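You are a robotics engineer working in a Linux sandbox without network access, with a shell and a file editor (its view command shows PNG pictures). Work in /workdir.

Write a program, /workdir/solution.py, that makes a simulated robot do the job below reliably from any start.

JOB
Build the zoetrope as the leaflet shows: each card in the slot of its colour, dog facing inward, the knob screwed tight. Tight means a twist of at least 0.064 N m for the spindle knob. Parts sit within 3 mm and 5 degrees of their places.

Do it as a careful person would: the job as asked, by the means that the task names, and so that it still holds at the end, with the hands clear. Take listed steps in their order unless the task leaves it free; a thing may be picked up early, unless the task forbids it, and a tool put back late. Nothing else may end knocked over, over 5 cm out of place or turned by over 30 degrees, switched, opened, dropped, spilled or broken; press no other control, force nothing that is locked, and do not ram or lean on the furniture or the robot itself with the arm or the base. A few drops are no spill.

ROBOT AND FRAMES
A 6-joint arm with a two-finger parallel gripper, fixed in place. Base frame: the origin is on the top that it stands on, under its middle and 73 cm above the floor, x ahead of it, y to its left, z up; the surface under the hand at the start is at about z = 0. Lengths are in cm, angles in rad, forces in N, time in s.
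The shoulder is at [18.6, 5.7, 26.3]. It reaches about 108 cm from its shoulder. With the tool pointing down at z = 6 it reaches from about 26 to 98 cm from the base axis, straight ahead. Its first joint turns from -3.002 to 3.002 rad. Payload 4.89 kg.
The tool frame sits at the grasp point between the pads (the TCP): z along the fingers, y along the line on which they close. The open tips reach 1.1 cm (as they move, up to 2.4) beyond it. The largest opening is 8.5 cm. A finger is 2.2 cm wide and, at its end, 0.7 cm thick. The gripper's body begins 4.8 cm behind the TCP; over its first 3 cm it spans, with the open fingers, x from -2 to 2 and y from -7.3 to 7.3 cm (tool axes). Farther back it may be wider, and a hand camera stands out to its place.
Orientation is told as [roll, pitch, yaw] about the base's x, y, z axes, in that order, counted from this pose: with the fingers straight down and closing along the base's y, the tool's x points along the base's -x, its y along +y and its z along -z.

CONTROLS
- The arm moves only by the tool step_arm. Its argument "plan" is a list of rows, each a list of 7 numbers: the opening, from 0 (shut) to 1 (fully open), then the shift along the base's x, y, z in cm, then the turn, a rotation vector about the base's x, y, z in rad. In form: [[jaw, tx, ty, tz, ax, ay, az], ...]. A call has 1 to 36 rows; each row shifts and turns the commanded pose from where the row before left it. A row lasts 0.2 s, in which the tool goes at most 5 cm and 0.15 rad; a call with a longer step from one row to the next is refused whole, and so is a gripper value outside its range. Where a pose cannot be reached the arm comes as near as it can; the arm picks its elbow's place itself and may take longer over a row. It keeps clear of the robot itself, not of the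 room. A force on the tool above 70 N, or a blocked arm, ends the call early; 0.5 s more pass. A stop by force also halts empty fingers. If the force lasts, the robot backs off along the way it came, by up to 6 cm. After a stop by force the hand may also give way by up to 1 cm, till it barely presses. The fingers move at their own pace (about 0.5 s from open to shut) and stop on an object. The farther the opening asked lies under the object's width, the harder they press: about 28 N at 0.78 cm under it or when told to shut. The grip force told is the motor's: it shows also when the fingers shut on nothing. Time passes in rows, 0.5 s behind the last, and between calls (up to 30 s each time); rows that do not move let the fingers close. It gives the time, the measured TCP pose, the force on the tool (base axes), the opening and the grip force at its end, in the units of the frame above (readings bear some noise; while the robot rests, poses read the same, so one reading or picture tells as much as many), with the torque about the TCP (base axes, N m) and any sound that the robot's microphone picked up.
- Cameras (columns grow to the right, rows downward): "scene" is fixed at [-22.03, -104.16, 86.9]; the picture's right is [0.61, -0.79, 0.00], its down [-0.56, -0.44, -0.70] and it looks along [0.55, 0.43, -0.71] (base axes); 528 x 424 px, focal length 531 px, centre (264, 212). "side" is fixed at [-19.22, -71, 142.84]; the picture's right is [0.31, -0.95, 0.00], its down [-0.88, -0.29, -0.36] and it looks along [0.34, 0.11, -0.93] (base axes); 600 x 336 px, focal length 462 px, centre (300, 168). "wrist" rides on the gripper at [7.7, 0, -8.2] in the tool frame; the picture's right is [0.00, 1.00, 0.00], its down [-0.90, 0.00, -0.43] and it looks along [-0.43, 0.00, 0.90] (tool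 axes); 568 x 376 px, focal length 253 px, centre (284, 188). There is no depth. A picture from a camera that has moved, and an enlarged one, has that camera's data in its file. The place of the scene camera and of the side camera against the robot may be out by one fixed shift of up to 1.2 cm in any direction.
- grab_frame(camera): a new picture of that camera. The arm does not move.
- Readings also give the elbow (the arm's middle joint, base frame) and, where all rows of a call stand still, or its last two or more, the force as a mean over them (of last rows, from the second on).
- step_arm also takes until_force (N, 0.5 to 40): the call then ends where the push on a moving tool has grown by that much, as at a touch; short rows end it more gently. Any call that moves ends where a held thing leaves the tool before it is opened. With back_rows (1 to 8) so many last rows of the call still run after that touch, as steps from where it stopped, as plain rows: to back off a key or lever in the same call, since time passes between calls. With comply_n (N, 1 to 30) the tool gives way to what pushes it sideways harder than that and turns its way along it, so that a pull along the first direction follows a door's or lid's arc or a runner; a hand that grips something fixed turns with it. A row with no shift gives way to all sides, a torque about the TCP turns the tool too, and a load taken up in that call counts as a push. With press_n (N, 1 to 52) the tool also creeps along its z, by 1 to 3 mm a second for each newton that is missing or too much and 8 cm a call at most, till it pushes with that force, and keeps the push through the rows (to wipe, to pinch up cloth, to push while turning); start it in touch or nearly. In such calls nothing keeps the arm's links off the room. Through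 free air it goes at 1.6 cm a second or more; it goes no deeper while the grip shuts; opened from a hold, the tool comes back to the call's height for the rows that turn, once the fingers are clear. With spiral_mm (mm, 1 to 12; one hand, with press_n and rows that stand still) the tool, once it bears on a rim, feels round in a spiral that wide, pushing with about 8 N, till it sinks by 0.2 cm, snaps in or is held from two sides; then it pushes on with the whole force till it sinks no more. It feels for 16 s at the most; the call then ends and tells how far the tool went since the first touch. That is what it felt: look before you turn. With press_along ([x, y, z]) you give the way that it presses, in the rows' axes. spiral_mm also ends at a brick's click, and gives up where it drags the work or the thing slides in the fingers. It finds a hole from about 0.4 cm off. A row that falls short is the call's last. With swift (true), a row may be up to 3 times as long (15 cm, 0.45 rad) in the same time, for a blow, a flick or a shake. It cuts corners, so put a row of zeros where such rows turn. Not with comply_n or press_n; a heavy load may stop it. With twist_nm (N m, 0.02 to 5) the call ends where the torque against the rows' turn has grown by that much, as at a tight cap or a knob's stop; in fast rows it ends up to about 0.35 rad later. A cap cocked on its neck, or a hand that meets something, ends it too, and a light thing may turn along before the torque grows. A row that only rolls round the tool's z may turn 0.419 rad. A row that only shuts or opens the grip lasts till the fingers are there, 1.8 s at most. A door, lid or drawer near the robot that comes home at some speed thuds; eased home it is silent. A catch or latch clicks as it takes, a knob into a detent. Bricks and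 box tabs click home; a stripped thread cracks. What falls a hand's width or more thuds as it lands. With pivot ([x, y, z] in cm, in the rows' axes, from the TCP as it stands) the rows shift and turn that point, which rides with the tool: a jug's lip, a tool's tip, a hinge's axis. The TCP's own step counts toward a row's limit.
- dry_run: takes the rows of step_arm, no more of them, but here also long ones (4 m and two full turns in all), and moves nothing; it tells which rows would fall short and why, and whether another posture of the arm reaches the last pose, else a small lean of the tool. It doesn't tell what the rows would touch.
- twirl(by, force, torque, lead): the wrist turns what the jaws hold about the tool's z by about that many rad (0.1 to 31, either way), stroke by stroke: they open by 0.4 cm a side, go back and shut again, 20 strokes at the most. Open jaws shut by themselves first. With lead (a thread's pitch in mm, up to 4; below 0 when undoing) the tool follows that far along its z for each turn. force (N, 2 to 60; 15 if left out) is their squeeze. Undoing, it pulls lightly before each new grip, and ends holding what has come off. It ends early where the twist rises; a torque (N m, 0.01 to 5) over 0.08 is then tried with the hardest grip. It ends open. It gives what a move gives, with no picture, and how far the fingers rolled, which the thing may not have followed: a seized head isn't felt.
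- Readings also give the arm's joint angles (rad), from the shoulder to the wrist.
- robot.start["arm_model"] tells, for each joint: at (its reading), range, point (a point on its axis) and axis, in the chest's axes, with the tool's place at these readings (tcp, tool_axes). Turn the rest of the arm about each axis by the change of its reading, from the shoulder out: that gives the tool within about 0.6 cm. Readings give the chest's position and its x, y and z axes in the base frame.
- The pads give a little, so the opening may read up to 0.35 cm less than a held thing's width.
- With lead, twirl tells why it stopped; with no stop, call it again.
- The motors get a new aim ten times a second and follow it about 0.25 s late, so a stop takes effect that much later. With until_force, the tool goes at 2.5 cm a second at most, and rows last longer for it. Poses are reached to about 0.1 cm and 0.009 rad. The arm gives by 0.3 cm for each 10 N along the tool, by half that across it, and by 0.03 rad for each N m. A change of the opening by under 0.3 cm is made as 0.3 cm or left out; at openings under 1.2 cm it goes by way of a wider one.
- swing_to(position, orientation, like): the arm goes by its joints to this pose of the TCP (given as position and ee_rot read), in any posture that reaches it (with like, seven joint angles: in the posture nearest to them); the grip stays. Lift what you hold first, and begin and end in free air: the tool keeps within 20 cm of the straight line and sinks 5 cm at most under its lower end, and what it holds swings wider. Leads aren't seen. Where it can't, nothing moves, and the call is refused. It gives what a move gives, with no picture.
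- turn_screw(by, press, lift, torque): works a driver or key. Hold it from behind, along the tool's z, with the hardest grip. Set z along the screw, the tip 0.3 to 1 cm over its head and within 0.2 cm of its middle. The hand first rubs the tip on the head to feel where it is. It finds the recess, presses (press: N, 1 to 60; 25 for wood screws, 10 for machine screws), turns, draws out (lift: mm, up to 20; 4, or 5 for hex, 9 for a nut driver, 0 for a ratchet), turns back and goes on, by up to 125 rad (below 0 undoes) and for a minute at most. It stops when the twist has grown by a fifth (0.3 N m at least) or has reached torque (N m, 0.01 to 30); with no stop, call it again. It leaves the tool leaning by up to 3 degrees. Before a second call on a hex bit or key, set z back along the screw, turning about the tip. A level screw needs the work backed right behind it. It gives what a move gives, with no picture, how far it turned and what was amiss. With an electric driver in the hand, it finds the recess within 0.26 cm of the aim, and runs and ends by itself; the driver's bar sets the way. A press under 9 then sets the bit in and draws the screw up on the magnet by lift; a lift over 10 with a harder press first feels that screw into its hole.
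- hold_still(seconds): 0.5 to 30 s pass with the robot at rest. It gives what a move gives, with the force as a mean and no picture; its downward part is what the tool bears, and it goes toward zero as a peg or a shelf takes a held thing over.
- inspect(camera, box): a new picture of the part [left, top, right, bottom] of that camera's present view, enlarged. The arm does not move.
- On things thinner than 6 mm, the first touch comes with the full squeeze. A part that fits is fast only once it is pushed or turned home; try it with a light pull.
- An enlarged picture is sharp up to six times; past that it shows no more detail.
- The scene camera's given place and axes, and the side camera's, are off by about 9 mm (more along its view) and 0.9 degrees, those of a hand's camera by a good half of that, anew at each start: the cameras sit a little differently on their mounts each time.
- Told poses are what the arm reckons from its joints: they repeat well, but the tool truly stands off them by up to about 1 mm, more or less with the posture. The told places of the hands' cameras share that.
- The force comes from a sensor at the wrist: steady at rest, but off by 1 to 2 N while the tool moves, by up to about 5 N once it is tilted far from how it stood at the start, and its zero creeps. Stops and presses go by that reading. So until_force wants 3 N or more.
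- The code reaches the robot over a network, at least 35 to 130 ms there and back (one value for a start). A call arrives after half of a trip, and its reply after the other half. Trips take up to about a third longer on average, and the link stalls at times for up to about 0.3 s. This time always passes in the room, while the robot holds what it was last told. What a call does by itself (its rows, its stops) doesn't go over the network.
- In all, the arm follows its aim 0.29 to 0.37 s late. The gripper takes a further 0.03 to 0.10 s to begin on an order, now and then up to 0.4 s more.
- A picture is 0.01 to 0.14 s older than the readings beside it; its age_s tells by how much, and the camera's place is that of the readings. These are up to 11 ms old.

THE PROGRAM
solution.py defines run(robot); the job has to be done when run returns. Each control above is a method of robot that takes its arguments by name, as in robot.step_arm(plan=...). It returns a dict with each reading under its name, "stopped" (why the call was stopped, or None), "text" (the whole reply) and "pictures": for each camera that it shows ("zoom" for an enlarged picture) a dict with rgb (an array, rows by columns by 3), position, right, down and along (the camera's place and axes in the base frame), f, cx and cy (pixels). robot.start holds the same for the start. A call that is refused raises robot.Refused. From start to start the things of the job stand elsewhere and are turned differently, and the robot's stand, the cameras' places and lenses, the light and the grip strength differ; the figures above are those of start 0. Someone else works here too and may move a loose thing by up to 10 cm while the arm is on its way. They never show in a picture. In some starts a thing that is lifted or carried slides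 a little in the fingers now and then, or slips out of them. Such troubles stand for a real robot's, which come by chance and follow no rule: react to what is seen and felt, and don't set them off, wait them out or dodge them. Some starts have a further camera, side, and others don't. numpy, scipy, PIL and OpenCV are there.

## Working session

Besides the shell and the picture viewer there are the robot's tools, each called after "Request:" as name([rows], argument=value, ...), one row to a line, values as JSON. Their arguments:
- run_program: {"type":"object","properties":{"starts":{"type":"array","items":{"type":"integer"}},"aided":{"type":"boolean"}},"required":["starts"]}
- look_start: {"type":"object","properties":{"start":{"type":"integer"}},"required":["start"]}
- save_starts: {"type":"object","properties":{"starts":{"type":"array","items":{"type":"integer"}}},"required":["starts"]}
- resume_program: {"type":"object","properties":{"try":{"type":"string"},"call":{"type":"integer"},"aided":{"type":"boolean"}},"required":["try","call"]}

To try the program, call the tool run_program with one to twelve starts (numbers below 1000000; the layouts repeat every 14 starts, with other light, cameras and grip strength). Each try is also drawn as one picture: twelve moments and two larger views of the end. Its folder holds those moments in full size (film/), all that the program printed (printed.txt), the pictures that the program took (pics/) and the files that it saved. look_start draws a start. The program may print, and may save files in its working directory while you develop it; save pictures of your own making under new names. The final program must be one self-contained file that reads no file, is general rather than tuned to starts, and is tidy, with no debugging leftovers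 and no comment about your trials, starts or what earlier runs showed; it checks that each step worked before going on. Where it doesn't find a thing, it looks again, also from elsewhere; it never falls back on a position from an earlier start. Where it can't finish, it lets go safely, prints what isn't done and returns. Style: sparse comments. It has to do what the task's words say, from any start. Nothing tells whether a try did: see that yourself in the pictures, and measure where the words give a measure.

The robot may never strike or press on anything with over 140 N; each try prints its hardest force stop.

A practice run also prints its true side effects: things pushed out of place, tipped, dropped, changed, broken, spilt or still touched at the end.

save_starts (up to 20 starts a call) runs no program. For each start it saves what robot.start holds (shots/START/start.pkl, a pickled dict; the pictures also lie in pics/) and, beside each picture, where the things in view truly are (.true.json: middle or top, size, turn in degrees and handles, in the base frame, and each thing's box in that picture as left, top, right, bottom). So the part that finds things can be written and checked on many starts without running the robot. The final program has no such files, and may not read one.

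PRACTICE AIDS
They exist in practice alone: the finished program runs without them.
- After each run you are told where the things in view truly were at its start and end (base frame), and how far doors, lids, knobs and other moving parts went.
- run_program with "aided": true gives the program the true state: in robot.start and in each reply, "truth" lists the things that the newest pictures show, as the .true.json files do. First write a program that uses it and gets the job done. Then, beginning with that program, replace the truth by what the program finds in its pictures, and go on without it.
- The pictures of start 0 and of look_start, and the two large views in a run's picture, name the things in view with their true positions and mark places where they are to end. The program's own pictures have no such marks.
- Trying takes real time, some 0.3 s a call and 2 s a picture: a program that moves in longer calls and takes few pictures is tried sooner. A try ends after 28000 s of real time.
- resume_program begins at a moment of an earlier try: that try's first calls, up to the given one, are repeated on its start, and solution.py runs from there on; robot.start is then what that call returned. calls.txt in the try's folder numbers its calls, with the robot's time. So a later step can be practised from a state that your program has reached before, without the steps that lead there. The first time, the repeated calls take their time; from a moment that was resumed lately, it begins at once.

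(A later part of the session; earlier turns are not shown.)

```bash
cd /workdir; cat src/c_fit.py src/d_parts.py
```

```text
def fall(strips, kind):
    """How strongly the colour changes from a part to its outside along strips across its edge."""
    def drop(level):
        return (level[:, :-4] + level[:, 1:-3] - level[:, 3:-1] - level[:, 4:]) / 2

    r, g, b = np.moveaxis(strips, -1, 0)
    total = r + g + b + 20
    if kind == "red":
        return drop((r - g) / total)
    if kind == "brass":
        return drop((0.65 * r + 0.35 * g - b) / total)
    if kind == "white":
        return drop(0.25 * np.log(b + 12))
    if kind == "any":
        return 0.25 * np.linalg.norm(drop(np.log(strips + 25)), axis=-1)
    half = strips.shape[1] // 2
    inner, outer = np.median(strips[:, :half], (0, 1)), np.median(strips[:, half:], (0, 1))
    return drop(strips @ (inner - outer)) * 2 / (norm(inner - outer) * (inner + outer).sum() + 1e-6)


def circle(radius, z, kind, inward=False, count=72):
    a = np.arange(count) * 2 * PI / count
    out = np.stack([np.cos(a), np.sin(a), 0 * a], 1)
    return out * radius + UP * z, np.cross(UP, out), -out if inward else out, kind


def segment(a, b, outward, kind, count=10):
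    points = np.linspace(a, b, count)
    return points, np.tile(np.subtract(b, a) / norm(np.subtract(b, a)), (count, 1)), np.tile(outward, (count, 1)), kind


def silhouette(profile, eye, kind, inward=False, count=72):
    """The rim of a turned part as seen from `eye`; the profile lists (radius, height)."""
    out, along, _, _ = circle(1.0, 0.0, kind, count=count)
    profile = np.array(profile, float)
    rings = out[:, None] * profile[:, :1] + UP * profile[:, 1:]
    normal = np.cross(along[:, None], rings - eye)
    normal /= np.linalg.norm(normal, axis=-1, keepdims=True)
    normal *= np.sign(np.sum(normal * out[:, None], -1, keepdims=True)) * (-1 if inward else 1)
    overhang = np.einsum("aik,aijk->aij", normal, rings[:, None] - rings[:, :, None]).max(-1)
    pick = np.arange(count), overhang.argmin(1)
    return rings[pick], along, normal[pick], kind


def trace(view, pose, outline, reach):
    """Looks for each edge of an outline within `reach`; gives points, pixels found, normals and the number sought."""
    found, sought = [(np.zeros((0, 3)), np.zeros((0, 2)), np.zeros((0, 2)))], 0
    for points, along, outward, kind in outline:
        world = pose.world(points)
        pixels = view.project(world)
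        keep = view.shows(pixels, 3)
        if not keep.any():
            continue
        points, world, pixels = points[keep], world[keep], pixels[keep]
        tangent = view.project(world + 0.01 * along[keep] @ pose.axes.T) - pixels
        tangent /= np.linalg.norm(tangent, axis=1, keepdims=True) + 1e-12
        normal = tangent[:, ::-1] * [1, -1]
        normal *= np.sign(np.sum(normal * (view.project(world + 0.01 * outward[keep] @ pose.axes.T) - pixels), 1))[:, None]
        span = max(reach * view.scale(world.mean(0)), 2.5)
        steps = np.arange(-math.ceil(span) - 3, math.ceil(span) + 4)
        strip = view.sample(pixels[:, None, None] + steps[:, None, None] * normal[:, None, None]
                            + np.arange(-2, 3)[:, None] * tangent[:, None, None]).mean(2)
        change = fall(strip, kind)
        steps = steps[2:-2]
        best = (change * (1 - 0.4 * (steps / steps[-1]) ** 2))[:, 1:-1].argmax(1) + 1
        before, peak, after = (change[np.arange(len(best)), best + k] for k in (-1, 0, 1))
        offset = steps[best] + np.clip((before - after) / np.minimum(2 * (before + after - 2 * peak), -1e-9), -1, 1)
        good = (peak > 0.03) & (np.abs(offset) < steps[-1] - 0.5)
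        found.append((points[good], (pixels + offset[:, None] * normal)[good], normal[good]))
        sought += len(pixels)
    return (*(np.concatenate(part) for part in zip(*found)), sought)


def solve(misfit, start, spread, tolerance):
    """Robust Gauss-Newton; `spread` is each unknown's prior deviation from zero, 0 to hold it."""
    x, spread = np.array(start, float), np.array(spread, float)
    free = np.flatnonzero(spread)
    for _ in range(6):
        r = misfit(x) / tolerance
        jacobian = np.stack([(misfit(x + 1e-4 * np.eye(len(x))[i]) / tolerance - r) / 1e-4 for i in free], 1)
        weighted = jacobian.T / (1 + r ** 2) ** 1.5
        x[free] -= np.linalg.solve(weighted @ jacobian + np.diag(spread[free] ** -2.0),
                                   weighted @ r + x[free] * spread[free] ** -2.0)
    return x


def edge_misfit(view, pose, marks):
    points, pixels, normals, _ = marks
    return np.sum((view.project(pose.world(points)) - pixels) * normals, 1) / view.scale(pose.at)


def fit(views, shape, guess, spread, reaches):
    """Fits a shape's edges in pictures; gives its pose and the share of the edges that agree."""
    x, pose = np.zeros(6), guess
    for reach in reaches:
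        marks = [trace(v, pose, shape(pose.local(v.eye.at)), reach) for v in views]
        if sum(len(m[0]) for m in marks) < 8:
            return guess, 0.0

        def misfit(d):
            moved = guess.nudged(d)
            return np.concatenate([edge_misfit(v, moved, m) for v, m in zip(views, marks)])

        x = solve(misfit, x, spread, max(reach / 3, 0.02))
        pose = guess.nudged(x)
    limit = max(0.04, 1.2 / views[0].scale(pose.at))
    return pose, float(np.sum(np.abs(misfit(x)) < limit)) / sum(m[3] for m in marks)


def likeliest(view, shape, poses):
    """Of many poses, the one whose outline runs best along edges of the picture."""
    middle = poses[len(poses) // 2]
    outline = shape(middle.local(view.eye.at))
    points, along = (np.concatenate([edge[k] for edge in outline]) for k in (0, 1))
    blur = max(1.0, 0.035 * view.scale(middle.at))
    shades = cv2.GaussianBlur(np.log(view.smooth + 25), (0, 0), blur)
    slopes = [cv2.Sobel(shades, cv2.CV_32F, *d) * blur / 8 for d in ((1, 0), (0, 1))]
    at, axes = np.array([p.at for p in poses]), np.array([p.axes for p in poses])
    pixels, ahead = (view.project(np.einsum("pij,nj->pni", axes, q) + at[:, None]) for q in (points, points + 0.01 * along))
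    tangent = (ahead - pixels) / (np.linalg.norm(ahead - pixels, axis=-1, keepdims=True) + 1e-12)
    du, dv = (cv2.remap(s, pixels.astype(np.float32), None, cv2.INTER_LINEAR) for s in slopes)
    across = np.linalg.norm(du * tangent[..., 1:] - dv * tangent[..., :1], axis=-1)
    astray = np.linalg.norm(du * tangent[..., :1] + dv * tangent[..., 1:], axis=-1)
    strength = np.maximum(across - 2 * astray, 0)
    score = np.where(view.shows(pixels), strength / (strength + 0.06), 0.15).mean(1)
    return poses[int(score.argmax())]


SPINDLE_TOP = 8.2
TIGHT = 0.064
SLOT_RADIUS, SLOT_FLOOR, SLOT_TOP = 6.79, 0.6, 2.0
CARD_HALF, CARD_THICK, CARD_TALL, CARD_BAND = 2.5, 0.3, 7.8, 1.68


def foot_shape(eye):
    return [silhouette([(6.29, 0.15), (6.36, 1.1)], eye, "red")]


def collar_shape(eye):
    return [silhouette([(1.195, 0.03), (1.195, 1.8)], eye, "brass")]


def knob_shape(eye):
    return [silhouette([(1.11, 0.0), (1.475, 1.15), (1.475, 2.175), (1.09, 2.4)], eye, "brass")]


def near_collar_shape(eye):
    return collar_shape(eye) + [circle(1.195, 1.8, "any", count=36), circle(0.513, 1.8, "any", count=28)]


def near_knob_shape(eye):
    return knob_shape(eye) + [circle(1.09, 2.39, "any", count=40)]


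def washer_shape(eye):
    return [silhouette([(1.3, 0.0), (1.3, 0.3)], eye, "white"), silhouette([(0.432, 0.06), (0.432, 0.27)], eye, "white", True, 24)]


def ring_shape(eye):
    return [silhouette([(8.09, 0.0), (8.09, 1.3)], eye, "red"), silhouette([(6.31, 0.72), (6.26, 1.24)], eye, "red", True)]


def sector(k):
    return standing((0, 0), 0.62, -k * PI / 4)


def sector_shape(eye):
    edges, slope = [], math.tan(PI / 8)
    for k in range(8):
        s = sector(k)
        edges.append(segment(s.world([3.6, -1.1, 0]), s.world([3.6, 1.1, 0]), -s.axes[:, 0], "step", 8))
        for side in (1, -1):
            ends = [s.world([x, side * (x * slope - 0.2), 0]) for x in (3.8, 4.9)]
            edges.append(segment(*ends, side * s.axes[:, 1], "step", 5))
    return edges


def turntable_shape(eye):
    return [silhouette([(7.92, 0.0), (7.93, 1.95)], eye, "red")]


def slot(k):
    """Where card k stands on the turntable; a card's y axis leaves its picture side."""
    return standing(SLOT_RADIUS * heading(-k * PI / 4), SLOT_FLOOR, PI / 2 - k * PI / 4)


def box_outline(low, high, eye, kind):
    """The edges of a box that bound it as seen from `eye`."""
    edges, bounds = [], np.array([low, high], float)
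    for i in range(3):
        j, k = (i + 1) % 3, (i + 2) % 3
        for a in (0, 1):
            for b in (0, 1):
                corner, out = bounds[0].copy(), np.zeros(3)
                corner[j], corner[k], out[j], out[k] = bounds[a, j], bounds[b, k], 2 * a - 1, 2 * b - 1
                facing = (eye - corner) * out
                if facing[j] * facing[k] < 0:
                    way = np.eye(3)[i] * (bounds[1, i] - bounds[0, i])
                    normal = np.cross(way, corner - eye)
                    normal *= np.sign(normal @ out) / norm(normal)
                    inset = min(0.3, 0.12 / norm(way))
                    count = int(np.clip(norm(way) * 3, 3, 14))
                    edges.append(segment(corner + inset * way, corner + (1 - inset) * way, normal, kind, count))
    return edges


def band_shape(eye):
    return box_outline((-CARD_HALF, -CARD_THICK / 2, CARD_TALL - CARD_BAND), (CARD_HALF, CARD_THICK / 2, CARD_TALL), eye, "step")


def held_card_shape(eye):
    half, x = CARD_THICK / 2, math.copysign(CARD_HALF, eye[0])
    across = [segment([x, -0.07, z], [x, 0.07, z], UP, "any", 5) for z in (0.0, CARD_TALL - CARD_BAND, CARD_TALL)]
    return box_outline((-CARD_HALF, -half, 0.0), (CARD_HALF, half, CARD_TALL), eye, "any") + across


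def carried(shape, pose):
    """A shape in the axes in which `pose` places it."""
    return lambda eye: [(pose.world(points), along @ pose.axes.T, out @ pose.axes.T, kind)
                        for points, along, out, kind in shape(pose.local(eye))]


class Part:
    """`width` is what the jaws span, `tips` where the fingertips go above the underside."""

    def __init__(self, name, shape, held_shape, radius, tall, width, tips, rest=0.0):
        self.name, self.shape, self.held_shape = name, shape, held_shape
        self.radius, self.tall, self.width, self.tips, self.rest = radius, tall, width, tips, rest

    def hull(self, margin=0.0):
        if self.shape is band_shape:
            return box(*[(-half - margin, half + margin) for half in (CARD_HALF, CARD_THICK / 2)], (-margin, CARD_TALL + margin))
        return drum(self.radius + margin, -margin, self.tall + margin)


COLOUR_NAMES = ("red", "orange", "yellow", "green", "teal", "blue", "purple", "pink")
COLLAR = Part("collar", collar_shape, near_collar_shape, 1.2, 1.8, 2.4, 0.3)
WASHER = Part("washer", washer_shape, washer_shape, 1.3, 0.3, 2.6, -0.25, 2.1)
TURNTABLE = Part("turntable", sector_shape, sector_shape, 7.95, 2.0, 2.8, 1.0)
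KNOB = Part("knob", knob_shape, near_knob_shape, 1.5, 2.4, 2.95, 0.8)
RING = Part("ring", ring_shape, ring_shape, 8.1, 1.3, 1.85, 0.2)
CARDS = [Part(f"{colour} card", band_shape, held_card_shape, CARD_HALF, CARD_TALL, CARD_THICK, 5.8, 1.6) for colour in COLOUR_NAMES]
FOOT_TOP, COLLAR_TOP, TURNTABLE_SEAT, HUB_TOP, KNOB_SEAT, RING_SEAT = 2.0, 3.8, 4.1, 6.9, 7.2, 11.75
```

```bash
cd /workdir; cat src/e_spot.py src/z_dev.py
```

```text
# ln(red / green) and ln(blue / green) of the eight card colours, then of the other materials
PALETTE = np.array([(1.1, -0.33), (0.8, -1.3), (0.27, -1.55), (-0.5, -1.05), (-0.85, -0.2), (-0.33, 0.45), (0.6, 0.52),
                    (0.65, 0.1), (-0.15, -0.2), (0.12, -0.2), (0.33, -0.5), (0.5, -0.8), (0.28, -1.0)], np.float32)
RED, YELLOW, TABLE, WHITE, WOOD, SHADED_WOOD, BRASS = 0, 2, 8, 9, 10, 11, 12


def chroma(colours):
    logs = np.log(colours + 4)
    return logs[..., ::2] - logs[..., 1:2]


def material(colours):
    c = chroma(colours)
    return np.argmin([(c[..., 0] - a) ** 2 + 0.5 * (c[..., 1] - b) ** 2 for a, b in PALETTE], 0)


class Plan:
    """A picture laid out on a level, as if seen from straight above."""

    def __init__(self, view, middle, half, z, cell):
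        steps = np.arange(-half, half + cell / 2, cell)
        self.corner, self.cell = np.asarray(middle[:2]) - half, cell
        x, y = np.meshgrid(middle[0] + steps, middle[1] + steps)
        self.points = np.stack([x, y, np.full_like(x, z)], -1)
        pixels = view.project(self.points)
        self.seen = view.shows(pixels)
        self.colour = view.sample(pixels)
        self.material, self.warmth = material(self.colour), chroma(self.colour)[..., 0]

    def share(self, mask, inner, outer):
        """For each place, how much of a ring round it the mask fills; unseen cells count half."""
        n = math.ceil(outer / self.cell)
        distance = np.hypot(*np.mgrid[-n:n + 1, -n:n + 1]) * self.cell
        ring = ((distance >= inner) & (distance <= outer)).astype(np.float32)
        level = np.where(self.seen, mask - 0.5, 0).astype(np.float32)
        return cv2.filter2D(level, -1, ring / ring.sum(), borderType=cv2.BORDER_CONSTANT) + 0.5

    def peaks(self, score, least, apart):
        found = []
        while score.max() > least and len(found) < 6:
            cell = cv2.minMaxLoc(score)[3]
            found.append((float(score.max()), standing(self.corner + np.array(cell) * self.cell)))
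            cv2.circle(score, cell, int(apart / self.cell), -1, -1)
        return found


def blobs(view, mask, z):
    """Whole patches of a mask, laid on a level: pose, length, width and area."""
    for contour in cv2.findContours(mask.astype(np.uint8), cv2.RETR_EXTERNAL, cv2.CHAIN_APPROX_NONE)[0]:
        pixels = contour[:, 0].astype(float)
        if len(pixels) >= 12 and view.shows(pixels).all():
            outline = view.on_level(pixels, z)[:, :2].astype(np.float32)
            middle, sides, angle = cv2.minAreaRect(outline)
            pixel = 1 / view.scale(vec(middle, z))
            area = cv2.contourArea(outline) + pixel * sum(sides)
            yaw = math.radians(angle) + (PI / 2 if sides[1] > sides[0] else 0)
            yield standing(middle, 0.0, yaw), max(sides) + pixel, min(sides) + pixel, area


def spot_foot(view, middle, half):
    plan = Plan(view, middle, half, 1.0, 0.4)
    return plan.peaks(plan.share(plan.warmth > 0.5, 0, 5.6) * (0.3 + 0.7 * plan.share(plan.warmth < 0.05, 7.5, 9.5)), 0.6, 10)


def spot_ring(view, middle, half):
    plan = Plan(view, middle, half, 1.0, 0.4)
    red = (plan.warmth > 0.45) & ~np.isin(plan.material, (WOOD, SHADED_WOOD))
    return plan.peaks(plan.share(red, 6.7, 7.8) * plan.share(plan.warmth < 0.05, 2, 5.4) * plan.share(~red, 9, 10), 0.4, 10)


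def dial(view, pose):
    """Turns and shifts a turntable until its sectors' colours match the picture; gives the match and the pose."""
    angles = np.arange(120) * PI / 60
    spots = np.array([[vec(r * heading(a), 0.62) for a in angles] for r in (4.0, 5.0)])
    wheel = PALETTE[-((np.arange(120) + 7) // 15) % 8] - PALETTE[:8].mean(0)
    wheels = np.array([np.roll(wheel, k, 0) for k in range(120)])
    best = 0.0, pose
    for shift in box(*[np.arange(-2, 3) * 0.4] * 2, (0.0,)):
        pixels = view.project(spots + pose.at + shift)
        shown = view.shows(pixels)[..., None]
        if shown.mean() > 0.5:
            seen = chroma(view.sample(pixels))
            seen = (seen - (seen * shown).sum((0, 1)) / shown.sum()) * shown
            match = np.einsum("rac,kac->k", seen, wheels) / np.sqrt(np.sum(seen ** 2) * ((wheels ** 2).sum(2) @ shown.sum((0, 2))) + 1e-9)
            if match.max() > best[0]:
                best = float(match.max()), Pose(pose.at + shift, turn(UP * angles[match.argmax()]))
    return best


def spot_turntable(view, middle, half, z=0.0):
    plan = Plan(view, middle, half, z + 1.3, 0.4)
    pale = np.isin(plan.material, (WHITE, WOOD, SHADED_WOOD))
    score = plan.share(pale, 6.3, 7.6) * plan.share(plan.material != WHITE, 0, 5.2) * plan.share(pale, 0, 3)
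    score *= 0.3 + 0.7 * plan.share(~pale, 8.6, 10)
    found = [dial(view, standing(pose.at, z)) for _, pose in plan.peaks(score, 0.2, 5)]
    return sorted((sighting for sighting in found if sighting[0] > 0.74), key=lambda sighting: -sighting[0])


def spot_small(view):
    """Sightings of the washers, the brass parts and the cards."""
    kinds, light = material(view.smooth), np.log(view.smooth[..., 1] + 4)
    found, square = {part: [] for part in (WASHER, COLLAR, KNOB, *CARDS)}, np.ones((3, 3))
    white = (kinds == WHITE) & (light > cv2.blur(light, (41, 41)))
    for pose, length, width, area in blobs(view, cv2.morphologyEx(white.astype(np.uint8), cv2.MORPH_OPEN, square), 2.4):
        if 2.0 < width and length < 3.3 and 0.7 < area / (length * width) < 0.9:
            found[WASHER].append((width / length, standing(pose.at, WASHER.rest)))
    brass = np.isin(kinds, (YELLOW, BRASS)) | (view.smooth[..., 1] > 215) & (kinds != TABLE)
    for pose, length, width, area in blobs(view, cv2.morphologyEx(brass.astype(np.uint8), cv2.MORPH_CLOSE, square), 1.1):
        if 1.7 < width < 3.7 and length < min(5.0, 1.9 * width) and area > 0.55 * length * width:
            for part in (COLLAR, KNOB):
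                found[part].append((area / length ** 2 * (1.0 if (width > 2.8) == (part is KNOB) else 0.3), standing(pose.at)))
    for k, card in enumerate(CARDS):
        for pose, length, width, area in blobs(view, kinds == k, card.rest + CARD_TALL - 0.5):
            if 4.2 < length < 6.8 and width < 2.6 and area > 0.45 * length * width:
                found[card].append((1.0, standing(pose.at, card.rest, pose.yaw)))
    return found


def hand_points(opening):
    """Points, in tool axes, on the lowest faces of the fingers, the gripper and its camera."""
    def patch(x, y, z):
        return box(*[np.linspace(*side, 2 + int(abs(side[1] - side[0]) / 1.5)) for side in (x, y)], (z,))

    tip, gap = tip_reach(opening), opening / 2
    half = np.vstack([patch((-1.1, 1.1), (gap, gap + 0.8), tip), patch((-1.5, 1.5), (gap + 0.8, gap + 2.4), tip - 3.0),
                      patch((-2.0, 2.0), (0.0, 7.3), -4.8), patch((4.0, 10.3), (0.0, 2.4), -6.3)])
    return np.vstack([half, half * [1, -1, 1], drum(4.2, -9, -13), drum(4.8, -17, -21)])


class Bench:
    """What has been seen on the table."""

    HALF, CELL = 66.0, 0.6

    def __init__(self, middle):
        self.middle = np.array(middle[:2])
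        self.sightings, self.false = [], []
        self.bare = self.cells = None

    def note(self, view):
        found = spot_small(view) if view.tool else {}
        found[RING] = spot_ring(view, self.middle, self.HALF)
        found[TURNTABLE] = spot_turntable(view, self.middle, self.HALF)
        fresh = [(part, score, pose, view.scale(pose.at)) for part, seen in found.items() for score, pose in seen
                 if not any(part is other and norm(pose.at[:2] - xy) < reach for other, xy, reach in self.false)]
        self.sightings += fresh
        if view.tool:
            plan = Plan(view, self.middle, self.HALF, 0.0, self.CELL)
            bare = cv2.medianBlur((plan.material == TABLE).astype(np.uint8), 3) > 0
            steep = np.linalg.norm(plan.points[..., :2] - view.eye.at[:2], axis=-1) < 0.6 * view.eye.at[2]
            before = np.zeros_like(bare) if self.bare is None else self.bare
            self.bare, self.cells = np.where(plan.seen, bare | before & ~steep, before), plan.points[..., :2]
        return fresh

    def best(self, part):
        """Where a part most likely is; things near the foot are preferred to those of other kits."""
        seen = [sighting[1:] for sighting in self.sightings if sighting[0] is part and norm(sighting[2].at[:2] - self.middle) < self.HALF]
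        groups = [[other for other in seen if norm(other[1].at - pose.at) < 3] for _, pose, _ in seen]
        if not groups:
            return None
        group = max(groups, key=lambda g: min(sum(s[0] for s in g), 3) * math.exp(-norm(g[0][1].at[:2] - self.middle) / 25))
        return max(reversed(group), key=lambda s: min(s[2], 8))[1]

    def forget(self, part, pose, reach=3.5):
        self.sightings = [s for s in self.sightings if s[0] is not part or norm(s[2].at[:2] - pose.at[:2]) > reach]

    def rule_out(self, part, pose, reach=2.0):
        self.forget(part, pose, reach)
        self.false.append((part, pose.at[:2], reach))

    def openness(self, xy, radius):
        """The share of bare table round a point."""
        near = np.linalg.norm(self.cells - xy[:2], axis=-1) < radius
        return float(self.bare[near].mean()) if near.any() else 0.0

    def obstacles(self, xy, spare):
        """Top points of what stands round a place, save within `spare` of it. Wide things are taken to be tall."""
        distance = np.linalg.norm(self.cells - xy[:2], axis=-1)
        taken = ~self.bare & (distance > spare)
        height = np.clip(1.4 * self.CELL * cv2.distanceTransform(taken.astype(np.uint8), cv2.DIST_L2, 3), 2.8, 27)
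        keep = taken & (distance < spare + 20)
        points = [np.column_stack([self.cells[keep], height[keep]])]
        for pose in filter(None, map(self.best, CARDS)):
            points.append(pose.world(box(np.linspace(-CARD_HALF, CARD_HALF, 6), (0.0,), (CARD_TALL,))))
        return np.vstack(points)


def clearance(tool, hand, obstacles):
    """The least gap between the hand and the obstacles, up to 2 cm."""
    points = tool.world(hand)
    obstacles = obstacles[np.linalg.norm(obstacles[:, :2] - tool.at[:2], axis=1) < 20]
    apart = np.hypot(points[:, None, 0] - obstacles[:, 0], points[:, None, 1] - obstacles[:, 1])
    return float(np.maximum(apart, points[:, None, 2] - obstacles[:, 2]).min(initial=2.0))


# ---- development logging ----
import pickle, inspect as _inspect, time as _time
np.set_printoptions(precision=2, suppress=True, linewidth=200)
LOG, STATE = [], {"calls": 0, "t": 0, "truth": {}}
_print = print
def print(*a, **k): _print(f"[{STATE['calls']} {STATE['t']:.0f}s]", *a, **k, flush=True)
class Spy:
    def __init__(s, robot): s.robot = robot; s.start = robot.start; s.Refused = robot.Refused
    def __getattr__(s, n):
        f = getattr(s.robot, n)
        def g(**k):
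            r = f(**k); STATE["calls"] += 1; STATE["t"] = r.get("time_s", STATE["t"])
            for t in r.get("truth", []): STATE["truth"].setdefault(t["name"], {})
            if "truth" in r and r.get("pictures"): STATE["last"] = r["truth"]
            extra = [l for l in r["text"].split("\n") if n == "step_arm" and not l.startswith(("time_s", "position", "ee_rot", "wrist_force", "mean force", "torque", "width", "finger_force", "joint", "elbow", "chest", "truth"))]
            if extra: print("   !", [e[:150] for e in extra], r["position"], "F", r["wrist_force"], "w", r["width"])
            return r
        return g
_look = Arm.look
def look(self, points=None):
    v = _look(self, points); v.call = STATE["calls"]
    v.entry = dict(w=self.width, call=v.call, truth=STATE.get("last"), fits=[])
    tag = "/".join(f.function for f in _inspect.stack(0)[1:5] if f.function not in ("look", "g", "wrapped"))
    LOG.append((tag, dict(rgb=v.rgb, f=v.f, cx=v.centre[0] + .5, cy=v.centre[1] + .5, position=v.eye.at, right=v.eye.axes[:, 0], down=v.eye.axes[:, 1], along=v.eye.axes[:, 2]), (v.tool.at, v.tool.axes), v.entry))
    return v
Arm.look = look
_fit = fit
def fit(views, shape, guess, spread, reaches):
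    p, q = _fit(views, shape, guess, spread, reaches)
    for v in views:
        v.entry["fits"].append((q, np.vstack([p.world(o[0]) for o in shape(p.local(v.eye.at))])))
    print("     fit", shape.__name__, p.at, f"q={q:.2f}")
    return p, q
def wrap_method(name, after=None):
    f = getattr(Builder, name)
    def wrapped(self, *a, **k):
        before = self.held
        if not after: print(" >", name, *[getattr(x, "name", getattr(x, "at", x)) for x in a if not callable(x)])
        r = f(self, *a, **k)
        if after: after(self, before, r, a)
        return r
    setattr(Builder, name, wrapped)
def _held(self, before, r, a):
    d = before.inverse() * self.held
    print("     hold change", self.held.at - before.at, np.degrees(rotvec(self.held.axes @ before.axes.T)), "w", self.arm.width)
    LOG[-1][3]["held"] = (self.held.at, self.held.axes); LOG[-1][3]["held0"] = (before.at, before.axes); LOG[-1][3]["part"] = self.part.name
    if STATE.get("last"):
        p = self.arm.tool * self.held
        mid = p.world([0, 0, {"turntable": 1.4}.get(self.part.name, self.part.tall / 2)])
        t = min(STATE["last"], key=lambda t: norm(t["centre"] - mid)); print("     truth", t["name"], t["centre"] - mid, "tilt", t["tilt"], "mine", round(np.degrees(math.acos(min(1, p.axes[2, 2]))), 1))
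for n in ("thread", "start_knob", "set_card", "set_ring", "search", "survey", "refind_foot", "draw_near", "spin", "recover", "take"): wrap_method(n)
wrap_method("measure_hold", _held)
wrap_method("lower", lambda s, b, r, a: print("     lower", np.round(a[0], 2), r, round(s.underside(), 2), s.arm.force))
wrap_method("locate", lambda s, b, r, a: print("   located", a[0].name, r.at, round(np.degrees(r.yaw))))
wrap_method("plan_grip", lambda s, b, r, a: print("   grip", r and (r[0].at, round(s.arm.roll(r[0].at, yaw_and_lean(r[0].axes)[0]), 2), yaw_and_lean(r[0].axes)[1])))
wrap_method("calibrate", lambda s, b, r, a: print("   calibrated", s.foot.at, s.arm.mount.at))
def run(robot):
    t0 = _time.process_time()
    try: Builder(Spy(robot)).build()
    finally:
        print("cpu", round(_time.process_time() - t0))
        pickle.dump(LOG, open("log.pkl", "wb"))
```

```bash
cd /workdir; sed -n 1,330p src/f_build.py
```

```text
SURVEY_HEIGHT, LOOK_HEIGHT = 34.0, 22.0
ROLLS = np.linspace(-2.85, 2.85, 21)
LEANS = (0.0, 0.12, 0.24, 0.36, 0.45, 0.52)
FLAT = (1, 1, 0, 0, 0, 0)


def raised(pose, by):
    return Pose(pose.at + UP * by, pose.axes)


def swung(pose, xy, angle):
    """A pose turned about an upright axis."""
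    return standing(xy, 0.0, angle) * Pose(pose.at - vec(xy, 0.0), pose.axes)


def grip_pose(part, point, yaw, lean=0.0):
    """The tool gripping a part whose underside is at `point`, leaning in the plane of the pads."""
    axes = attitude(yaw, heading(yaw) * lean)
    corner = 0.0 if part is WASHER else max(0.0, 1.1 * math.sin(abs(lean)) - (0.5 if part is KNOB else 0.0))
    return Pose(point + UP * (part.tips + corner) - axes[:, 2] * tip_reach(part.width), axes)


class Builder:
    def __init__(self, robot):
        self.robot, self.arm = robot, Arm(robot)
        self.bench = self.foot = self.wheel = None
        self.part = self.held = self.origin = None
        self.top = 9.7

    # Moving about

    def lowest(self, tool):
        """The height of the lowest point of the fingers and what they hold."""
        points = box((-1.1, 1.1), (0.0,), (2.45,))
        if self.part:
            points = np.vstack([points, self.held.world(self.part.hull())])
        return float(tool.world(points)[:, 2].min())

    def clear(self, tool):
        """A pose, raised if need be to pass over everything."""
        return raised(tool, max(0.0, self.top + 1.3 - self.lowest(tool)))

    def travel(self, goal):
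        arm, above = self.arm, self.clear(goal)
        arm.rise(self.clear(arm.tool).at[2])
        arm.go(above, 2.5 if self.part else 4.0)
        if above.at[2] > goal.at[2] + 0.05 and not arm.sink(goal.at[2], 0.5, 7.0):
            raise Trouble("the hand met something on its way down")

    def obstacles(self, xy, spare):
        points = self.bench.obstacles(xy, spare)
        return np.vstack([points, self.wheel.world(drum(7.9, 2.0, 2.0))]) if self.wheel else points

    def choose(self, options):
        """The cheapest of (cost, poses) that the arm can run through."""
        for _, poses in sorted(options, key=lambda option: option[0])[:40]:
            if self.arm.can_reach([way for pose in poses for way in (self.clear(pose), pose)]):
                return poses
        return None

    # Finding things

    def find_foot(self):
        arm = self.arm
        views = [View(picture) for picture in self.robot.start["pictures"].values()]
        arm.rise(SURVEY_HEIGHT)
        for angle in (-0.7, 0.0, -1.2, 0.6, 1.2):
            seen = [sighting for view in views for sighting in spot_foot(view, arm.axis, 100)]
            for _, pose in sorted(seen, key=lambda a: -sum(score for score, b in seen if norm(a[1].at - b.at) < 6))[:3]:
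                self.foot = pose
                if self.refind_foot(SURVEY_HEIGHT):
                    return
            views = []
            for roll in (-2.1, 0.0, 2.1):
                arm.move(arm.pose(arm.axis + 48 * heading(angle), SURVEY_HEIGHT + 4, roll))
                views.append(arm.look())
            views += self.fixed_views()
        raise Trouble("the foot is nowhere to be seen")

    def fixed_views(self):
        cameras = [name for name in self.robot.start["pictures"] if name != "wrist"]
        return [View(self.robot.grab_frame(camera=name)["pictures"][name]) for name in cameras]

    def refind_foot(self, z=LOOK_HEIGHT + 4):
        for roll in (0.0, 2.1, -2.1):
            view = self.overlook(self.foot.at, z, roll)
            seen = spot_turntable(view, self.foot.at, 20, TURNTABLE_SEAT) if self.wheel else spot_foot(view, self.foot.at, 20)
            if seen:
                self.foot = standing(seen[0][1].at)
                self.wheel = self.wheel and seen[0][1]
                return True
        return False

    def calibrate(self):
        """Finds how the hand camera sits, from pictures of the foot taken from all round."""
        arm, foot, mount, views = self.arm, self.foot, self.arm.mount, []
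        for roll, z in ((0, 26), (0, 12.5), (1.4, 12.5), (2.8, 26), (2.8, 12.5), (-1.4, 26), (-1.4, 12.5), (-2.8, 12.5)):
            arm.go(arm.pose(foot.at[:2] + 2 * heading(arm.mid_yaw(foot.at) + roll), z, roll))
            views.append(arm.look(foot.world(drum(8.2, 0, 1))))
            if not any(norm(pose.at - foot.at) < 3 for _, pose in spot_foot(views[-1], foot.at, 14)):
                raise Trouble("the foot has moved")

        def placed(x):
            for view in views:
                view.eye = view.tool * mount.nudged(x[:6])
            return Pose(foot.at + vec(x[6:8], 0), np.diag([1 + x[8], 1 + x[8], 1]))

        x = np.zeros(9)
        for reach in (1.5, 0.7, 0.3, 0.15, 0.1):
            pose = placed(x)
            marks = [trace(view, pose, foot_shape(view.eye.at - pose.at), reach) for view in views]

            def misfits(d):
                moved = placed(d)
                return [edge_misfit(view, moved, m) for view, m in zip(views, marks)]

            x = solve(lambda d: np.concatenate(misfits(d)), x, [0.5] * 3 + [0.01] * 3 + [2, 2, 0.005], max(reach / 3, 0.02))
        if min(np.sum(np.abs(r) < 0.06) / max(m[3], 1) for r, m in zip(misfits(x), marks)) < 0.55:
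            raise Trouble("the pictures of the foot do not agree")
        arm.mount, self.foot = mount.nudged(x[:6]), standing(placed(x).at)

    def prepare(self):
        if self.foot is None or not self.refind_foot():
            self.find_foot()
        self.calibrate()
        self.bench = Bench(self.foot.at)
        self.survey()

    def survey(self):
        for roll in (-2.35, -0.8, 0.8, 2.35):
            self.note(self.overlook(self.foot.at, SURVEY_HEIGHT, roll))
        for view in self.fixed_views():
            self.note(view)

    def note(self, view):
        """Records the loose parts that a picture shows."""
        for z in (1.0, 4.0, SPINDLE_TOP + 1.5):
            view.block(self.foot.world(drum(1.8, z, 0.0)))
        if self.wheel:
            view.block(self.wheel.world(drum(8.0, 0.0, self.top - TURNTABLE_SEAT if self.top > 10 else 2.0)))
        return self.bench.note(view)

    def overlook(self, xy, z=LOOK_HEIGHT, roll=0.0):
        """A wide picture of a place, from above it or as near as the arm gets."""
        arm, xy = self.arm, np.array(xy[:2])
        home = arm.axis + 58 * heading(float(np.clip(bearing(xy - arm.axis), -1.2, 1.2)))
        pose = arm.pose(xy, z, roll)
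        for back in np.arange(3.0, norm(home - xy) + 3, 3.0):
            if arm.can_reach([pose]):
                break
            at = xy + (home - xy) * back / norm(home - xy)
            pose = arm.pose(at, z, roll if back < 5 else arm.roll(at, bearing(xy - at) + roll / 5))
        if not self.part:
            arm.opening = FULL_OPENING
        self.travel(pose)
        return self.look()

    def look(self, points=None):
        view = self.arm.look(points)
        if self.part:
            view.block((self.arm.tool * self.held).world(self.part.hull(0.25)))
        return view

    def search(self, part):
        """Looks about until a part is sighted: by its fellows, round the foot, then farther out."""
        fellows = list(filter(None, map(self.bench.best, CARDS))) if part in CARDS else []
        for pose in fellows:
            self.note(self.overlook(pose.world([0, 7 * np.sign(pose.local(self.foot.at)[1]), 0]), LOOK_HEIGHT + 4))
            if self.bench.best(part):
                return
        self.bench.false = []
        self.survey()
        for distance in (20, 36):
            for angle in np.arange(8) * PI / 4 + bearing(self.arm.outward(self.foot.at)):
                xy = self.foot.at[:2] + distance * heading(angle)
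                if not self.bench.best(part) and self.bench.openness(xy, 9) > 0.45:
                    self.note(self.overlook(xy, 30.0, self.arm.roll(xy, angle)))
        if not self.bench.best(part):
            raise Trouble(f"the {part.name} is nowhere to be seen")

    def locate(self, part):
        """Where a loose part stands now, to within a few millimetres."""
        for _ in range(6):
            if not self.bench.best(part):
                self.search(part)
            guess = self.bench.best(part)
            for side in (1, -1):
                if part in CARDS:
                    view = self.overlook(guess.world([0, 7 * side * np.sign(guess.local(self.foot.at)[1]), 0]), LOOK_HEIGHT + 2)
                else:
                    view = self.overlook(guess.at, LOOK_HEIGHT, 1.0 - side)
                self.bench.forget(part, guess)
                near = [s[2] for s in self.note(view) if s[0] is part and norm(s[2].at - guess.at) < 13]
                if near:
                    return min(near, key=lambda pose: norm(pose.at - guess.at))
        raise Trouble(f"the {part.name} is not where it seemed to be")

    def measure(self, part, rough):
        """The exact pose of a round part under the hand, or None if it is not there."""
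        view = self.look(rough.world(part.hull(1.0)))
        if part is TURNTABLE:
            match, rough = dial(view, rough)
            rough = likeliest(view, part.shape, [rough.nudged([x, y, 0, 0, 0, a]) for x, y, a in grid((0.4, 0.1), (0.4, 0.1), (0.08, 0.02))])
            pose, quality = fit([view], part.shape, rough, (1, 1, 0.03, 0, 0, 0.1), (0.2, 0.1, 0.06))
            return pose if match > 0.7 and quality > 0.5 else None
        results = {}
        for kind in (COLLAR, KNOB) if part in (COLLAR, KNOB) else (part,):
            guess = likeliest(view, kind.shape, [rough.nudged([x, y, 0, 0, 0, 0]) for x, y in grid((0.8, 0.08), (0.8, 0.08))])
            results[kind] = fit([view], kind.shape, guess, FLAT, (0.3, 0.15, 0.1))
        kind = max(results, key=lambda k: results[k][1])
        pose, quality = results[kind]
        if kind is not part and quality > 0.55:
            self.bench.rule_out(part, pose)
        return pose if kind is part and quality > 0.55 else None

    def measure_stand(self):
        """Measures the foot, or the turntable on it, under the hand; tells whether it is there."""
        if self.wheel:
            pose = self.measure(TURNTABLE, self.wheel)
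        else:
            view = self.look(self.foot.world(drum(7.5, 0, 1)))
            pose, quality = fit([view], foot_shape, self.foot, FLAT, (0.8, 0.4, 0.2, 0.1))
            pose = pose if quality > 0.6 else None
        if pose:
            self.foot, self.wheel = standing(pose.at), self.wheel and pose
        return pose is not None

    def view_stand(self, pose_for):
        """Takes the hand to `pose_for()` and measures the stand from there, finding it anew if it has moved."""
        for _ in range(3):
            self.travel(pose_for())
            if self.measure_stand():
                return
            if not self.refind_foot():
                break
        raise Trouble("the foot is not to be made out")

    # Taking and holding

    def leanings(self, point, yaws):
        """For each lean, the yaws and signed leans that help the arm to a point."""
        strain = self.arm.strain(point)
        for lean in LEANS:
            yield [(yaw, math.copysign(lean, heading(yaw) @ strain)) for yaw in yaws if not lean or abs(heading(yaw) @ strain) > 0.85]

    def plan_grip(self, part, pose):
        """The grip on a round part that is in reach and keeps the hand clearest."""
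        arm, hand = self.arm, hand_points(part.width + 2.2)
        obstacles = self.obstacles(pose.at, part.radius + (2.7 if part is WASHER else 1.2))
        if part is RING:
            grips = [grip_pose(part, pose.at + vec(7.15 * heading(a), 0), a + side)
                     for a in np.arange(24) * PI / 12 for side in (PI / 2, -PI / 2)]
            return self.choose([(0.05 * abs(arm.roll(g.at, g.yaw + PI)) + 0.3 * max(0, 34 - arm.radius(g.at))
                                 - clearance(g, hand, obstacles), [g]) for g in grips])
        for choices in self.leanings(pose.at, arm.mid_yaw(pose.at) + ROLLS):
            options = []
            for yaw, lean in choices:
                grip = grip_pose(part, pose.at, yaw, lean)
                cost = 0.05 * abs(arm.roll(pose.at, yaw)) + 3 * max(lean, 0) - clearance(grip, hand, obstacles)
                options.append((cost, [grip]))
            chosen = self.choose(sorted(options, key=lambda option: option[0])[:4])
            if chosen:
                return chosen
        return None

    def take(self, part, pose, grip):
        """Goes down on a part from above its grip, shuts the jaws and lifts it."""
        arm = self.arm
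        arm.trim(raised(grip, part.tall - part.tips + (1.6 if part is TURNTABLE else 0.9)))
        if not arm.sink(grip.at[2], 0.3, 5.0):
            raise Trouble(f"the fingers met something on the way to the {part.name}")
        if not -0.4 < arm.jaws(0.0) - part.width < 0.25:
            raise Trouble(f"the jaws shut to {arm.width} cm, which is not the {part.name}")
        self.held = arm.tool.inverse() * pose
        self.held.at[1] = grip.local(pose.at)[1]
        self.part, self.origin = part, pose
        self.bench.forget(part, pose, 2.5)
        arm.rise(arm.tool.at[2] + 2, 0.5)
        arm.rise(self.clear(arm.tool).at[2], 2.0)
        self.check_hold()

    def check_hold(self):
        if self.arm.width < self.part.width - 0.6:
            name, self.part = self.part.name, None
            raise Trouble(f"the {name} slipped out")

    def pick(self, part):
        for _ in range(4):
            rough = self.locate(part)
            planned = self.plan_grip(part, rough)
            if not planned and part is TURNTABLE:
                self.draw_near(rough)
                continue
            if not planned:
                raise Trouble(f"the {part.name} is out of reach")
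            grip = planned[0]
            self.arm.opening = part.width + 2.2
            self.travel(raised(grip, 9.0 if part.radius > 5 else 5.5))
            pose = self.measure(part, rough)
            if pose:
                return self.take(part, pose, Pose(grip.at + vec(pose.at - rough.at, 0), grip.axes))
        raise Trouble(f"the {part.name} is not to be made out from close by")

    def draw_near(self, pose):
        """Slides the turntable toward the robot by the inside of its rim."""
        arm, out = self.arm, self.arm.outward(pose.at)
        planned = self.plan_grip(TURNTABLE, standing(pose.at[:2] - 4.0 * out))
        if not planned:
            raise Trouble("the turntable is out of reach")
        arm.opening = 0.0
        self.travel(planned[0])
        arm.shift(vec(-3.0 * out, 0), 0.3, until_force=8.0)
        arm.shift(vec(0.5 * out, 0))

    def measure_hold(self):
        """Measures how the held part sits in the fingers."""
        part, tool = self.part, self.arm.tool
        self.check_hold()
        view = self.arm.look((tool * self.held).world(part.hull(0.6)))
        pads = tool * Pose([0.0, 0.0, 1.6])
        inside = pads.inverse() * tool * self.held
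        shape = carried(part.held_shape, inside)
        if part is WASHER:
            slides, spread = grid((0.8, 0.05), (0, 1), (0, 1)), (0.2, 0.1, 0.003, 0, 0.001, 0)
        else:
            slides, spread = grid((0.6, 0.06), (0.6, 0.06), (0.18, 0.03 if part.radius > 2 else 0.06)), (0.2, 0.1, 0.2, 0, 0.1, 0)
        if part.radius > 5:
            spread = (0.3, 0.3, 0.3, 0.1, 0.1, 0.1 if part is TURNTABLE else 0)
```

```bash
cd /workdir; sed -n 331,620p src/f_build.py
```

```text
        guess = likeliest(view, shape, [pads.nudged([x, 0, z, 0, pitch, 0]) for x, z, pitch in slides])
        pose, quality = fit([view], shape, guess, spread, (0.3, 0.15, 0.08) if part.radius > 5 else (0.12, 0.08, 0.05))
        if quality < 0.4:
            raise Trouble(f"the {part.name} is not to be made out in the fingers")
        self.held = tool.inverse() * pose * inside

    def holding(self, pose):
        """The tool's pose that puts the held part at `pose`."""
        return pose * self.held.inverse()

    def underside(self):
        return float((self.arm.tool * self.held).at[2])

    def lower(self, z, step, force):
        """Lowers the held part's underside to a height; tells whether nothing was met."""
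        free = self.arm.sink(self.arm.tool.at[2] + z - self.underside(), step, force)
        self.check_hold()
        return free

    def release(self):
        arm, self.part = self.arm, None
        arm.jaws(arm.width + 1.3)
        arm.rise(arm.tool.at[2] + 2.5, 1.0)
        arm.rise(self.clear(arm.tool).at[2])

    def recover(self):
        """Puts back what the hand holds and takes the hand up."""
        arm = self.arm
        if self.part:
            try:
                self.travel(self.holding(raised(self.origin, 2.0)))
                arm.trim(self.holding(raised(self.origin, 2.0)))
                self.lower(self.origin.at[2] - 0.5, 0.1, 5.0)
                self.bench.sightings.append((self.part, 1.0, self.origin, 8.0))
            except Trouble as trouble:
                print(f"  while putting back: {trouble}")
        self.release()

    # The spindle

    def plan_placing(self, z, rolls=ROLLS[1:-1], liked=0.0):
        """The yaw of the held part over the spindle that is in reach and keeps the hand clearest."""
        arm, hand = self.arm, hand_points(self.part.width + 1.3)
        obstacles = self.obstacles(self.foot.at, 8.5)
        plain = self.holding(standing(self.foot.at, z))
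        options = []
        for roll in rolls:
            tool = swung(plain, self.foot.at, roll - arm.roll(self.foot.at, yaw_and_lean(plain.axes)[0]))
            options.append((0.2 * abs(roll - liked) - clearance(tool, hand, obstacles), [tool]))
        chosen = self.choose(options)
        if not chosen:
            raise Trouble("the foot is out of reach")
        return (chosen[0] * self.held).yaw

    def over_spindle(self, yaw):
        """Brings the held part just above the spindle's tip."""
        def tool(z):
            return self.holding(standing(self.foot.at, z, yaw))

        if self.part is TURNTABLE:
            self.travel(tool(SPINDLE_TOP + 1.5))
        else:
            self.view_stand(lambda: tool(SPINDLE_TOP + 2.0))
        self.measure_hold()
        self.arm.trim(tool(SPINDLE_TOP + 1.2))
        self.arm.trim(tool(SPINDLE_TOP + 0.4))

    def thread(self, part, seat):
        """Slides a part down the spindle."""
        self.pick(part)
        yaw = self.plan_placing(seat, liked=-2.5 if part is TURNTABLE else 0.0)
        for _ in range(3):
            self.over_spindle(yaw)
            if self.lower(SPINDLE_TOP - 0.8, 0.1, 8.0) and self.lower(seat + 0.5, 0.4, 10.0):
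                self.lower(seat - 0.5, 0.08, 6.0)
            if abs(self.underside() - seat) < (0.6 if part is WASHER else 0.35):
                break
            print(f"  the {part.name} stopped {self.underside() - seat:.1f} cm above its seat")
        else:
            raise Trouble(f"the {part.name} does not go on")
        if part is TURNTABLE:
            self.wheel = standing(self.foot.at, seat, (self.arm.tool * self.held).yaw)
        self.release()

    def start_knob(self):
        self.pick(KNOB)
        yaw = self.plan_placing(SPINDLE_TOP, liked=2.6)
        self.over_spindle(yaw)
        if self.lower(SPINDLE_TOP - 0.8, 0.08, 5.0):
            raise Trouble("the knob missed the spindle")
        self.screw()

    def stroke(self, angle, step, **options):
        """Turns the hand clockwise about the spindle; gives how far it got."""
        arm, before = self.arm, yaw_and_lean(self.arm.tool.axes)[0]
        rows = max(1, min(36, int(angle / step)))
        arm.follow([swung(arm.aim, self.foot.at, -step * k) for k in range(1, rows + 1)], **options)
        return (before - yaw_and_lean(arm.tool.axes)[0] + 0.3) % (2 * PI) - 0.3

    def screw(self):
        arm, turned = self.arm, 0.0
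        while turned < 70:
            room = arm.roll(arm.tool.at, yaw_and_lean(arm.tool.axes)[0]) + 2.5
            if room > 0.5:
                turned += self.stroke(room, 0.14, press_n=3.0, press_along=[0.0, 0.0, -1.0], twist_nm=0.08)
                self.check_hold()
                if arm.reply["stopped"] and self.tighten():
                    break
                continue
            self.part = None
            arm.jaws(KNOB.width + 1.3)
            arm.trim(arm.pose(self.foot.at, arm.tool.at[2], 2.6))
            arm.jaws(0.0)
            self.part = KNOB
            self.check_hold()
        else:
            self.release()
            raise Trouble("the knob does not get tight")
        print("turned", turned)
        self.release()

    def tighten(self):
        """Turns on gently until the knob is home; tells whether it holds the twist asked for."""
        twists = []
        while len(twists) < 9 and not (len(twists) > 1 and min(twists[-2:]) > 0.17):
            self.stroke(0.04, 0.04)
            twists.append(self.arm.reply["torque"][2])
        print("twists", twists)
        return np.mean(twists[-3:]) > 1.5 * TIGHT

    # Cards

    def measure_card(self, card, rough):
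        """The exact pose of a card, from a picture of either face, or None if it is not there."""
        arm, views = self.arm, []
        yaw = rough.yaw + (PI if abs(arm.roll(rough.at, rough.yaw)) > PI / 2 else 0)
        for choices in self.leanings(rough.at, [yaw]):
            planned = self.choose([(0, [grip_pose(card, rough.at + vec(2.2 * heading(yaw) + 3.3 * side * heading(yaw + PI / 2), 6.2), yaw, lean)
                                        for side in (1, -1)]) for _, lean in choices])
            if planned:
                break
        else:
            raise Trouble(f"the {card.name} is out of reach")
        arm.opening = 2.4
        for tool in planned:
            self.travel(tool)
            views.append(arm.look(rough.world(box((-4, 4), (-1.5, 1.5), (2, CARD_TALL)))))
        seen = [pose for view in views for _, pose in spot_small(view)[card] if norm(pose.at - rough.at) < 2.5]
        if seen:
            rough = standing(np.mean([pose.at for pose in seen], 0), rough.at[2], seen[0].yaw)
        slides = [rough.nudged([x, y, 0, 0, 0, a]) for x, y, a in grid((0.6, 0.15), (0.5, 0.06), (0.12, 0.02))]
        fits = [fit(views, band_shape, likeliest(view, band_shape, slides), (0.3, 0.3, 0.1, 0, 0, 0.05), (0.2, 0.1, 0.06)) for view in views]
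        pose, quality = max(fits, key=lambda result: result[1])
        top = pose.world(box(np.linspace(-2, 2, 9), (0.0,), (CARD_TALL,)))
        colours = np.concatenate([view.sample(view.project(top)) for view in views])
        if quality < 0.55 or np.argmin(np.linalg.norm(PALETTE[:8] - np.median(chroma(colours), 0), axis=1)) != CARDS.index(card):
            return None
        light = {}
        for view in views:
            side = np.sign(pose.local(view.eye.at)[1])
            face = pose.world(box(np.linspace(-2, 2, 7), (side * CARD_THICK / 2,), np.linspace(2.5, 5.8, 7)))
            light[side] = np.percentile(view.sample(view.project(face))[:, 1], 70)
        if len(light) < 2 or max(light.values()) < 1.5 * min(light.values()):
            return None
        return pose if light[1] > light[-1] else pose.nudged([0, 0, 0, 0, 0, PI])

    def plan_card(self, card, pose, place):
        """A grip on a card with which the arm can both take it and set it in."""
        for choices in self.leanings(pose.at, [pose.yaw, pose.yaw + PI]):
            options = []
            for yaw, lean in choices:
                grip = grip_pose(card, pose.at, yaw, lean)
                poses = [grip, raised(grip, self.top + 1.3 - pose.at[2]), place * pose.inverse() * grip]
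                options.append((max(abs(self.arm.roll(p.at, yaw_and_lean(p.axes)[0])) for p in poses), poses))
            chosen = self.choose([option for option in options if option[0] < self.arm.roll_limit - 0.05])
            if chosen:
                return chosen[0]
        return None

    def view_wheel(self, axes=None):
        """Measures the turntable with the camera over its middle."""
        def tool():
            pose = Pose(self.foot.at, self.arm.pose(self.foot.at, 0).axes if axes is None else axes)
            camera = pose.world(self.arm.mount.at) - pose.at
            return self.clear(Pose(vec(self.foot.at[:2] - 0.8 * camera[:2], 16.0), pose.axes))

        self.view_stand(tool)

    def spin(self, k):
        """Turns the turntable a little by its rim at an empty slot."""
        arm = self.arm
        self.view_wheel()
        place = self.wheel * slot(k)
        yaw = place.yaw + (PI if abs(arm.roll(place.at, place.yaw)) > PI / 2 else 0)
        grip = Pose(vec(place.world([0, -0.1, 0]), TURNTABLE_SEAT + 1.3 + tip_reach(2.0)), attitude(yaw))
        arm.opening = 3.6
        self.travel(raised(grip, 1.5))
        arm.trim(raised(grip, 1.5))
        if not arm.sink(grip.at[2], 0.3, 5.0) or abs(arm.jaws(1.8) - 1.9) > 0.4:
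            raise Trouble("the fingers did not get hold of the turntable's rim")
        angle = math.copysign(0.36, arm.roll(place.at, yaw))
        arm.follow([swung(arm.aim, self.foot.at, angle * t) for t in np.linspace(0.1, 1, 10)], until_force=12.0)
        self.wheel = swung(self.wheel, self.foot.at, angle)
        self.release()
        self.view_wheel()

    def set_card(self, k):
        arm, card = self.arm, CARDS[k]
        for _ in range(4):
            pose = self.measure_card(card, self.locate(card))
            grip = pose and self.plan_card(card, pose, self.wheel * slot(k))
            if grip:
                break
            if pose:
                self.spin(k)
        else:
            raise Trouble(f"found no way to take the {card.name}")
        arm.opening = 2.0
        self.travel(raised(grip, 3.0))
        self.take(card, pose, grip)
        self.measure_hold()
        for _ in range(3):
            self.view_wheel(self.holding(self.wheel * slot(k)).axes)
            self.measure_hold()
            place = self.wheel * slot(k)
            mouth = TURNTABLE_SEAT + SLOT_TOP
            arm.go(self.clear(self.holding(place)), 2.0)
            arm.trim(self.clear(self.holding(place)))
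            if self.lower(mouth + 0.6, 0.5, 6.0):
                arm.trim(self.holding(raised(place, SLOT_TOP - SLOT_FLOOR + 0.5)))
                self.lower(place.at[2] - 0.6, 0.1, 8.0)
            if abs(self.underside() - place.at[2]) < 0.45:
                break
            print(f"  the {card.name} stopped {self.underside() - place.at[2]:.1f} cm above its seat")
        else:
            raise Trouble(f"the {card.name} does not go in")
        self.top = TURNTABLE_SEAT + SLOT_FLOOR + CARD_TALL
        self.bench.forget(card, self.foot, 200)
        self.release()

    # Ring

    def set_ring(self):
        arm = self.arm
        self.view_wheel()
        self.pick(RING)
        self.measure_hold()
        yaw = self.plan_placing(RING_SEAT)
        self.travel(self.holding(standing(self.foot.at, self.top + 1.5, yaw)))
        self.measure_hold()
        arm.trim(self.holding(standing(self.foot.at, self.top + 0.5, yaw)))
        self.lower(RING_SEAT - 0.6, 0.08, 4.0)
        print("ring at", self.underside())
        self.top = RING_SEAT + RING.tall
        self.release()
        self.view_wheel()

    def build(self):
        steps = [("find the foot and the parts", self.prepare),
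                 ("put on the collar", lambda: self.thread(COLLAR, FOOT_TOP)),
                 ("put on the first washer", lambda: self.thread(WASHER, COLLAR_TOP)),
                 ("put on the turntable", lambda: self.thread(TURNTABLE, TURNTABLE_SEAT)),
                 ("put on the second washer", lambda: self.thread(WASHER, HUB_TOP)),
                 ("screw on the knob", self.start_knob),
                 *[(f"set in the {card.name}", lambda k=k: self.set_card(k)) for k, card in enumerate(CARDS)],
                 ("put on the ring", self.set_ring)]
        for done, (name, step) in enumerate(steps):
            for _ in range(4):
                try:
                    step()
                    break
                except Trouble as trouble:
                    print(f"Could not {name}: {trouble}")
                    self.recover()
            else:
                print("Not done:", "; ".join(name for name, _ in steps[done:]))
                break
        else:
            print("The zoetrope is built.")
        self.arm.rise(LOOK_HEIGHT + 4)


def run(robot):
    Builder(robot).build()
```

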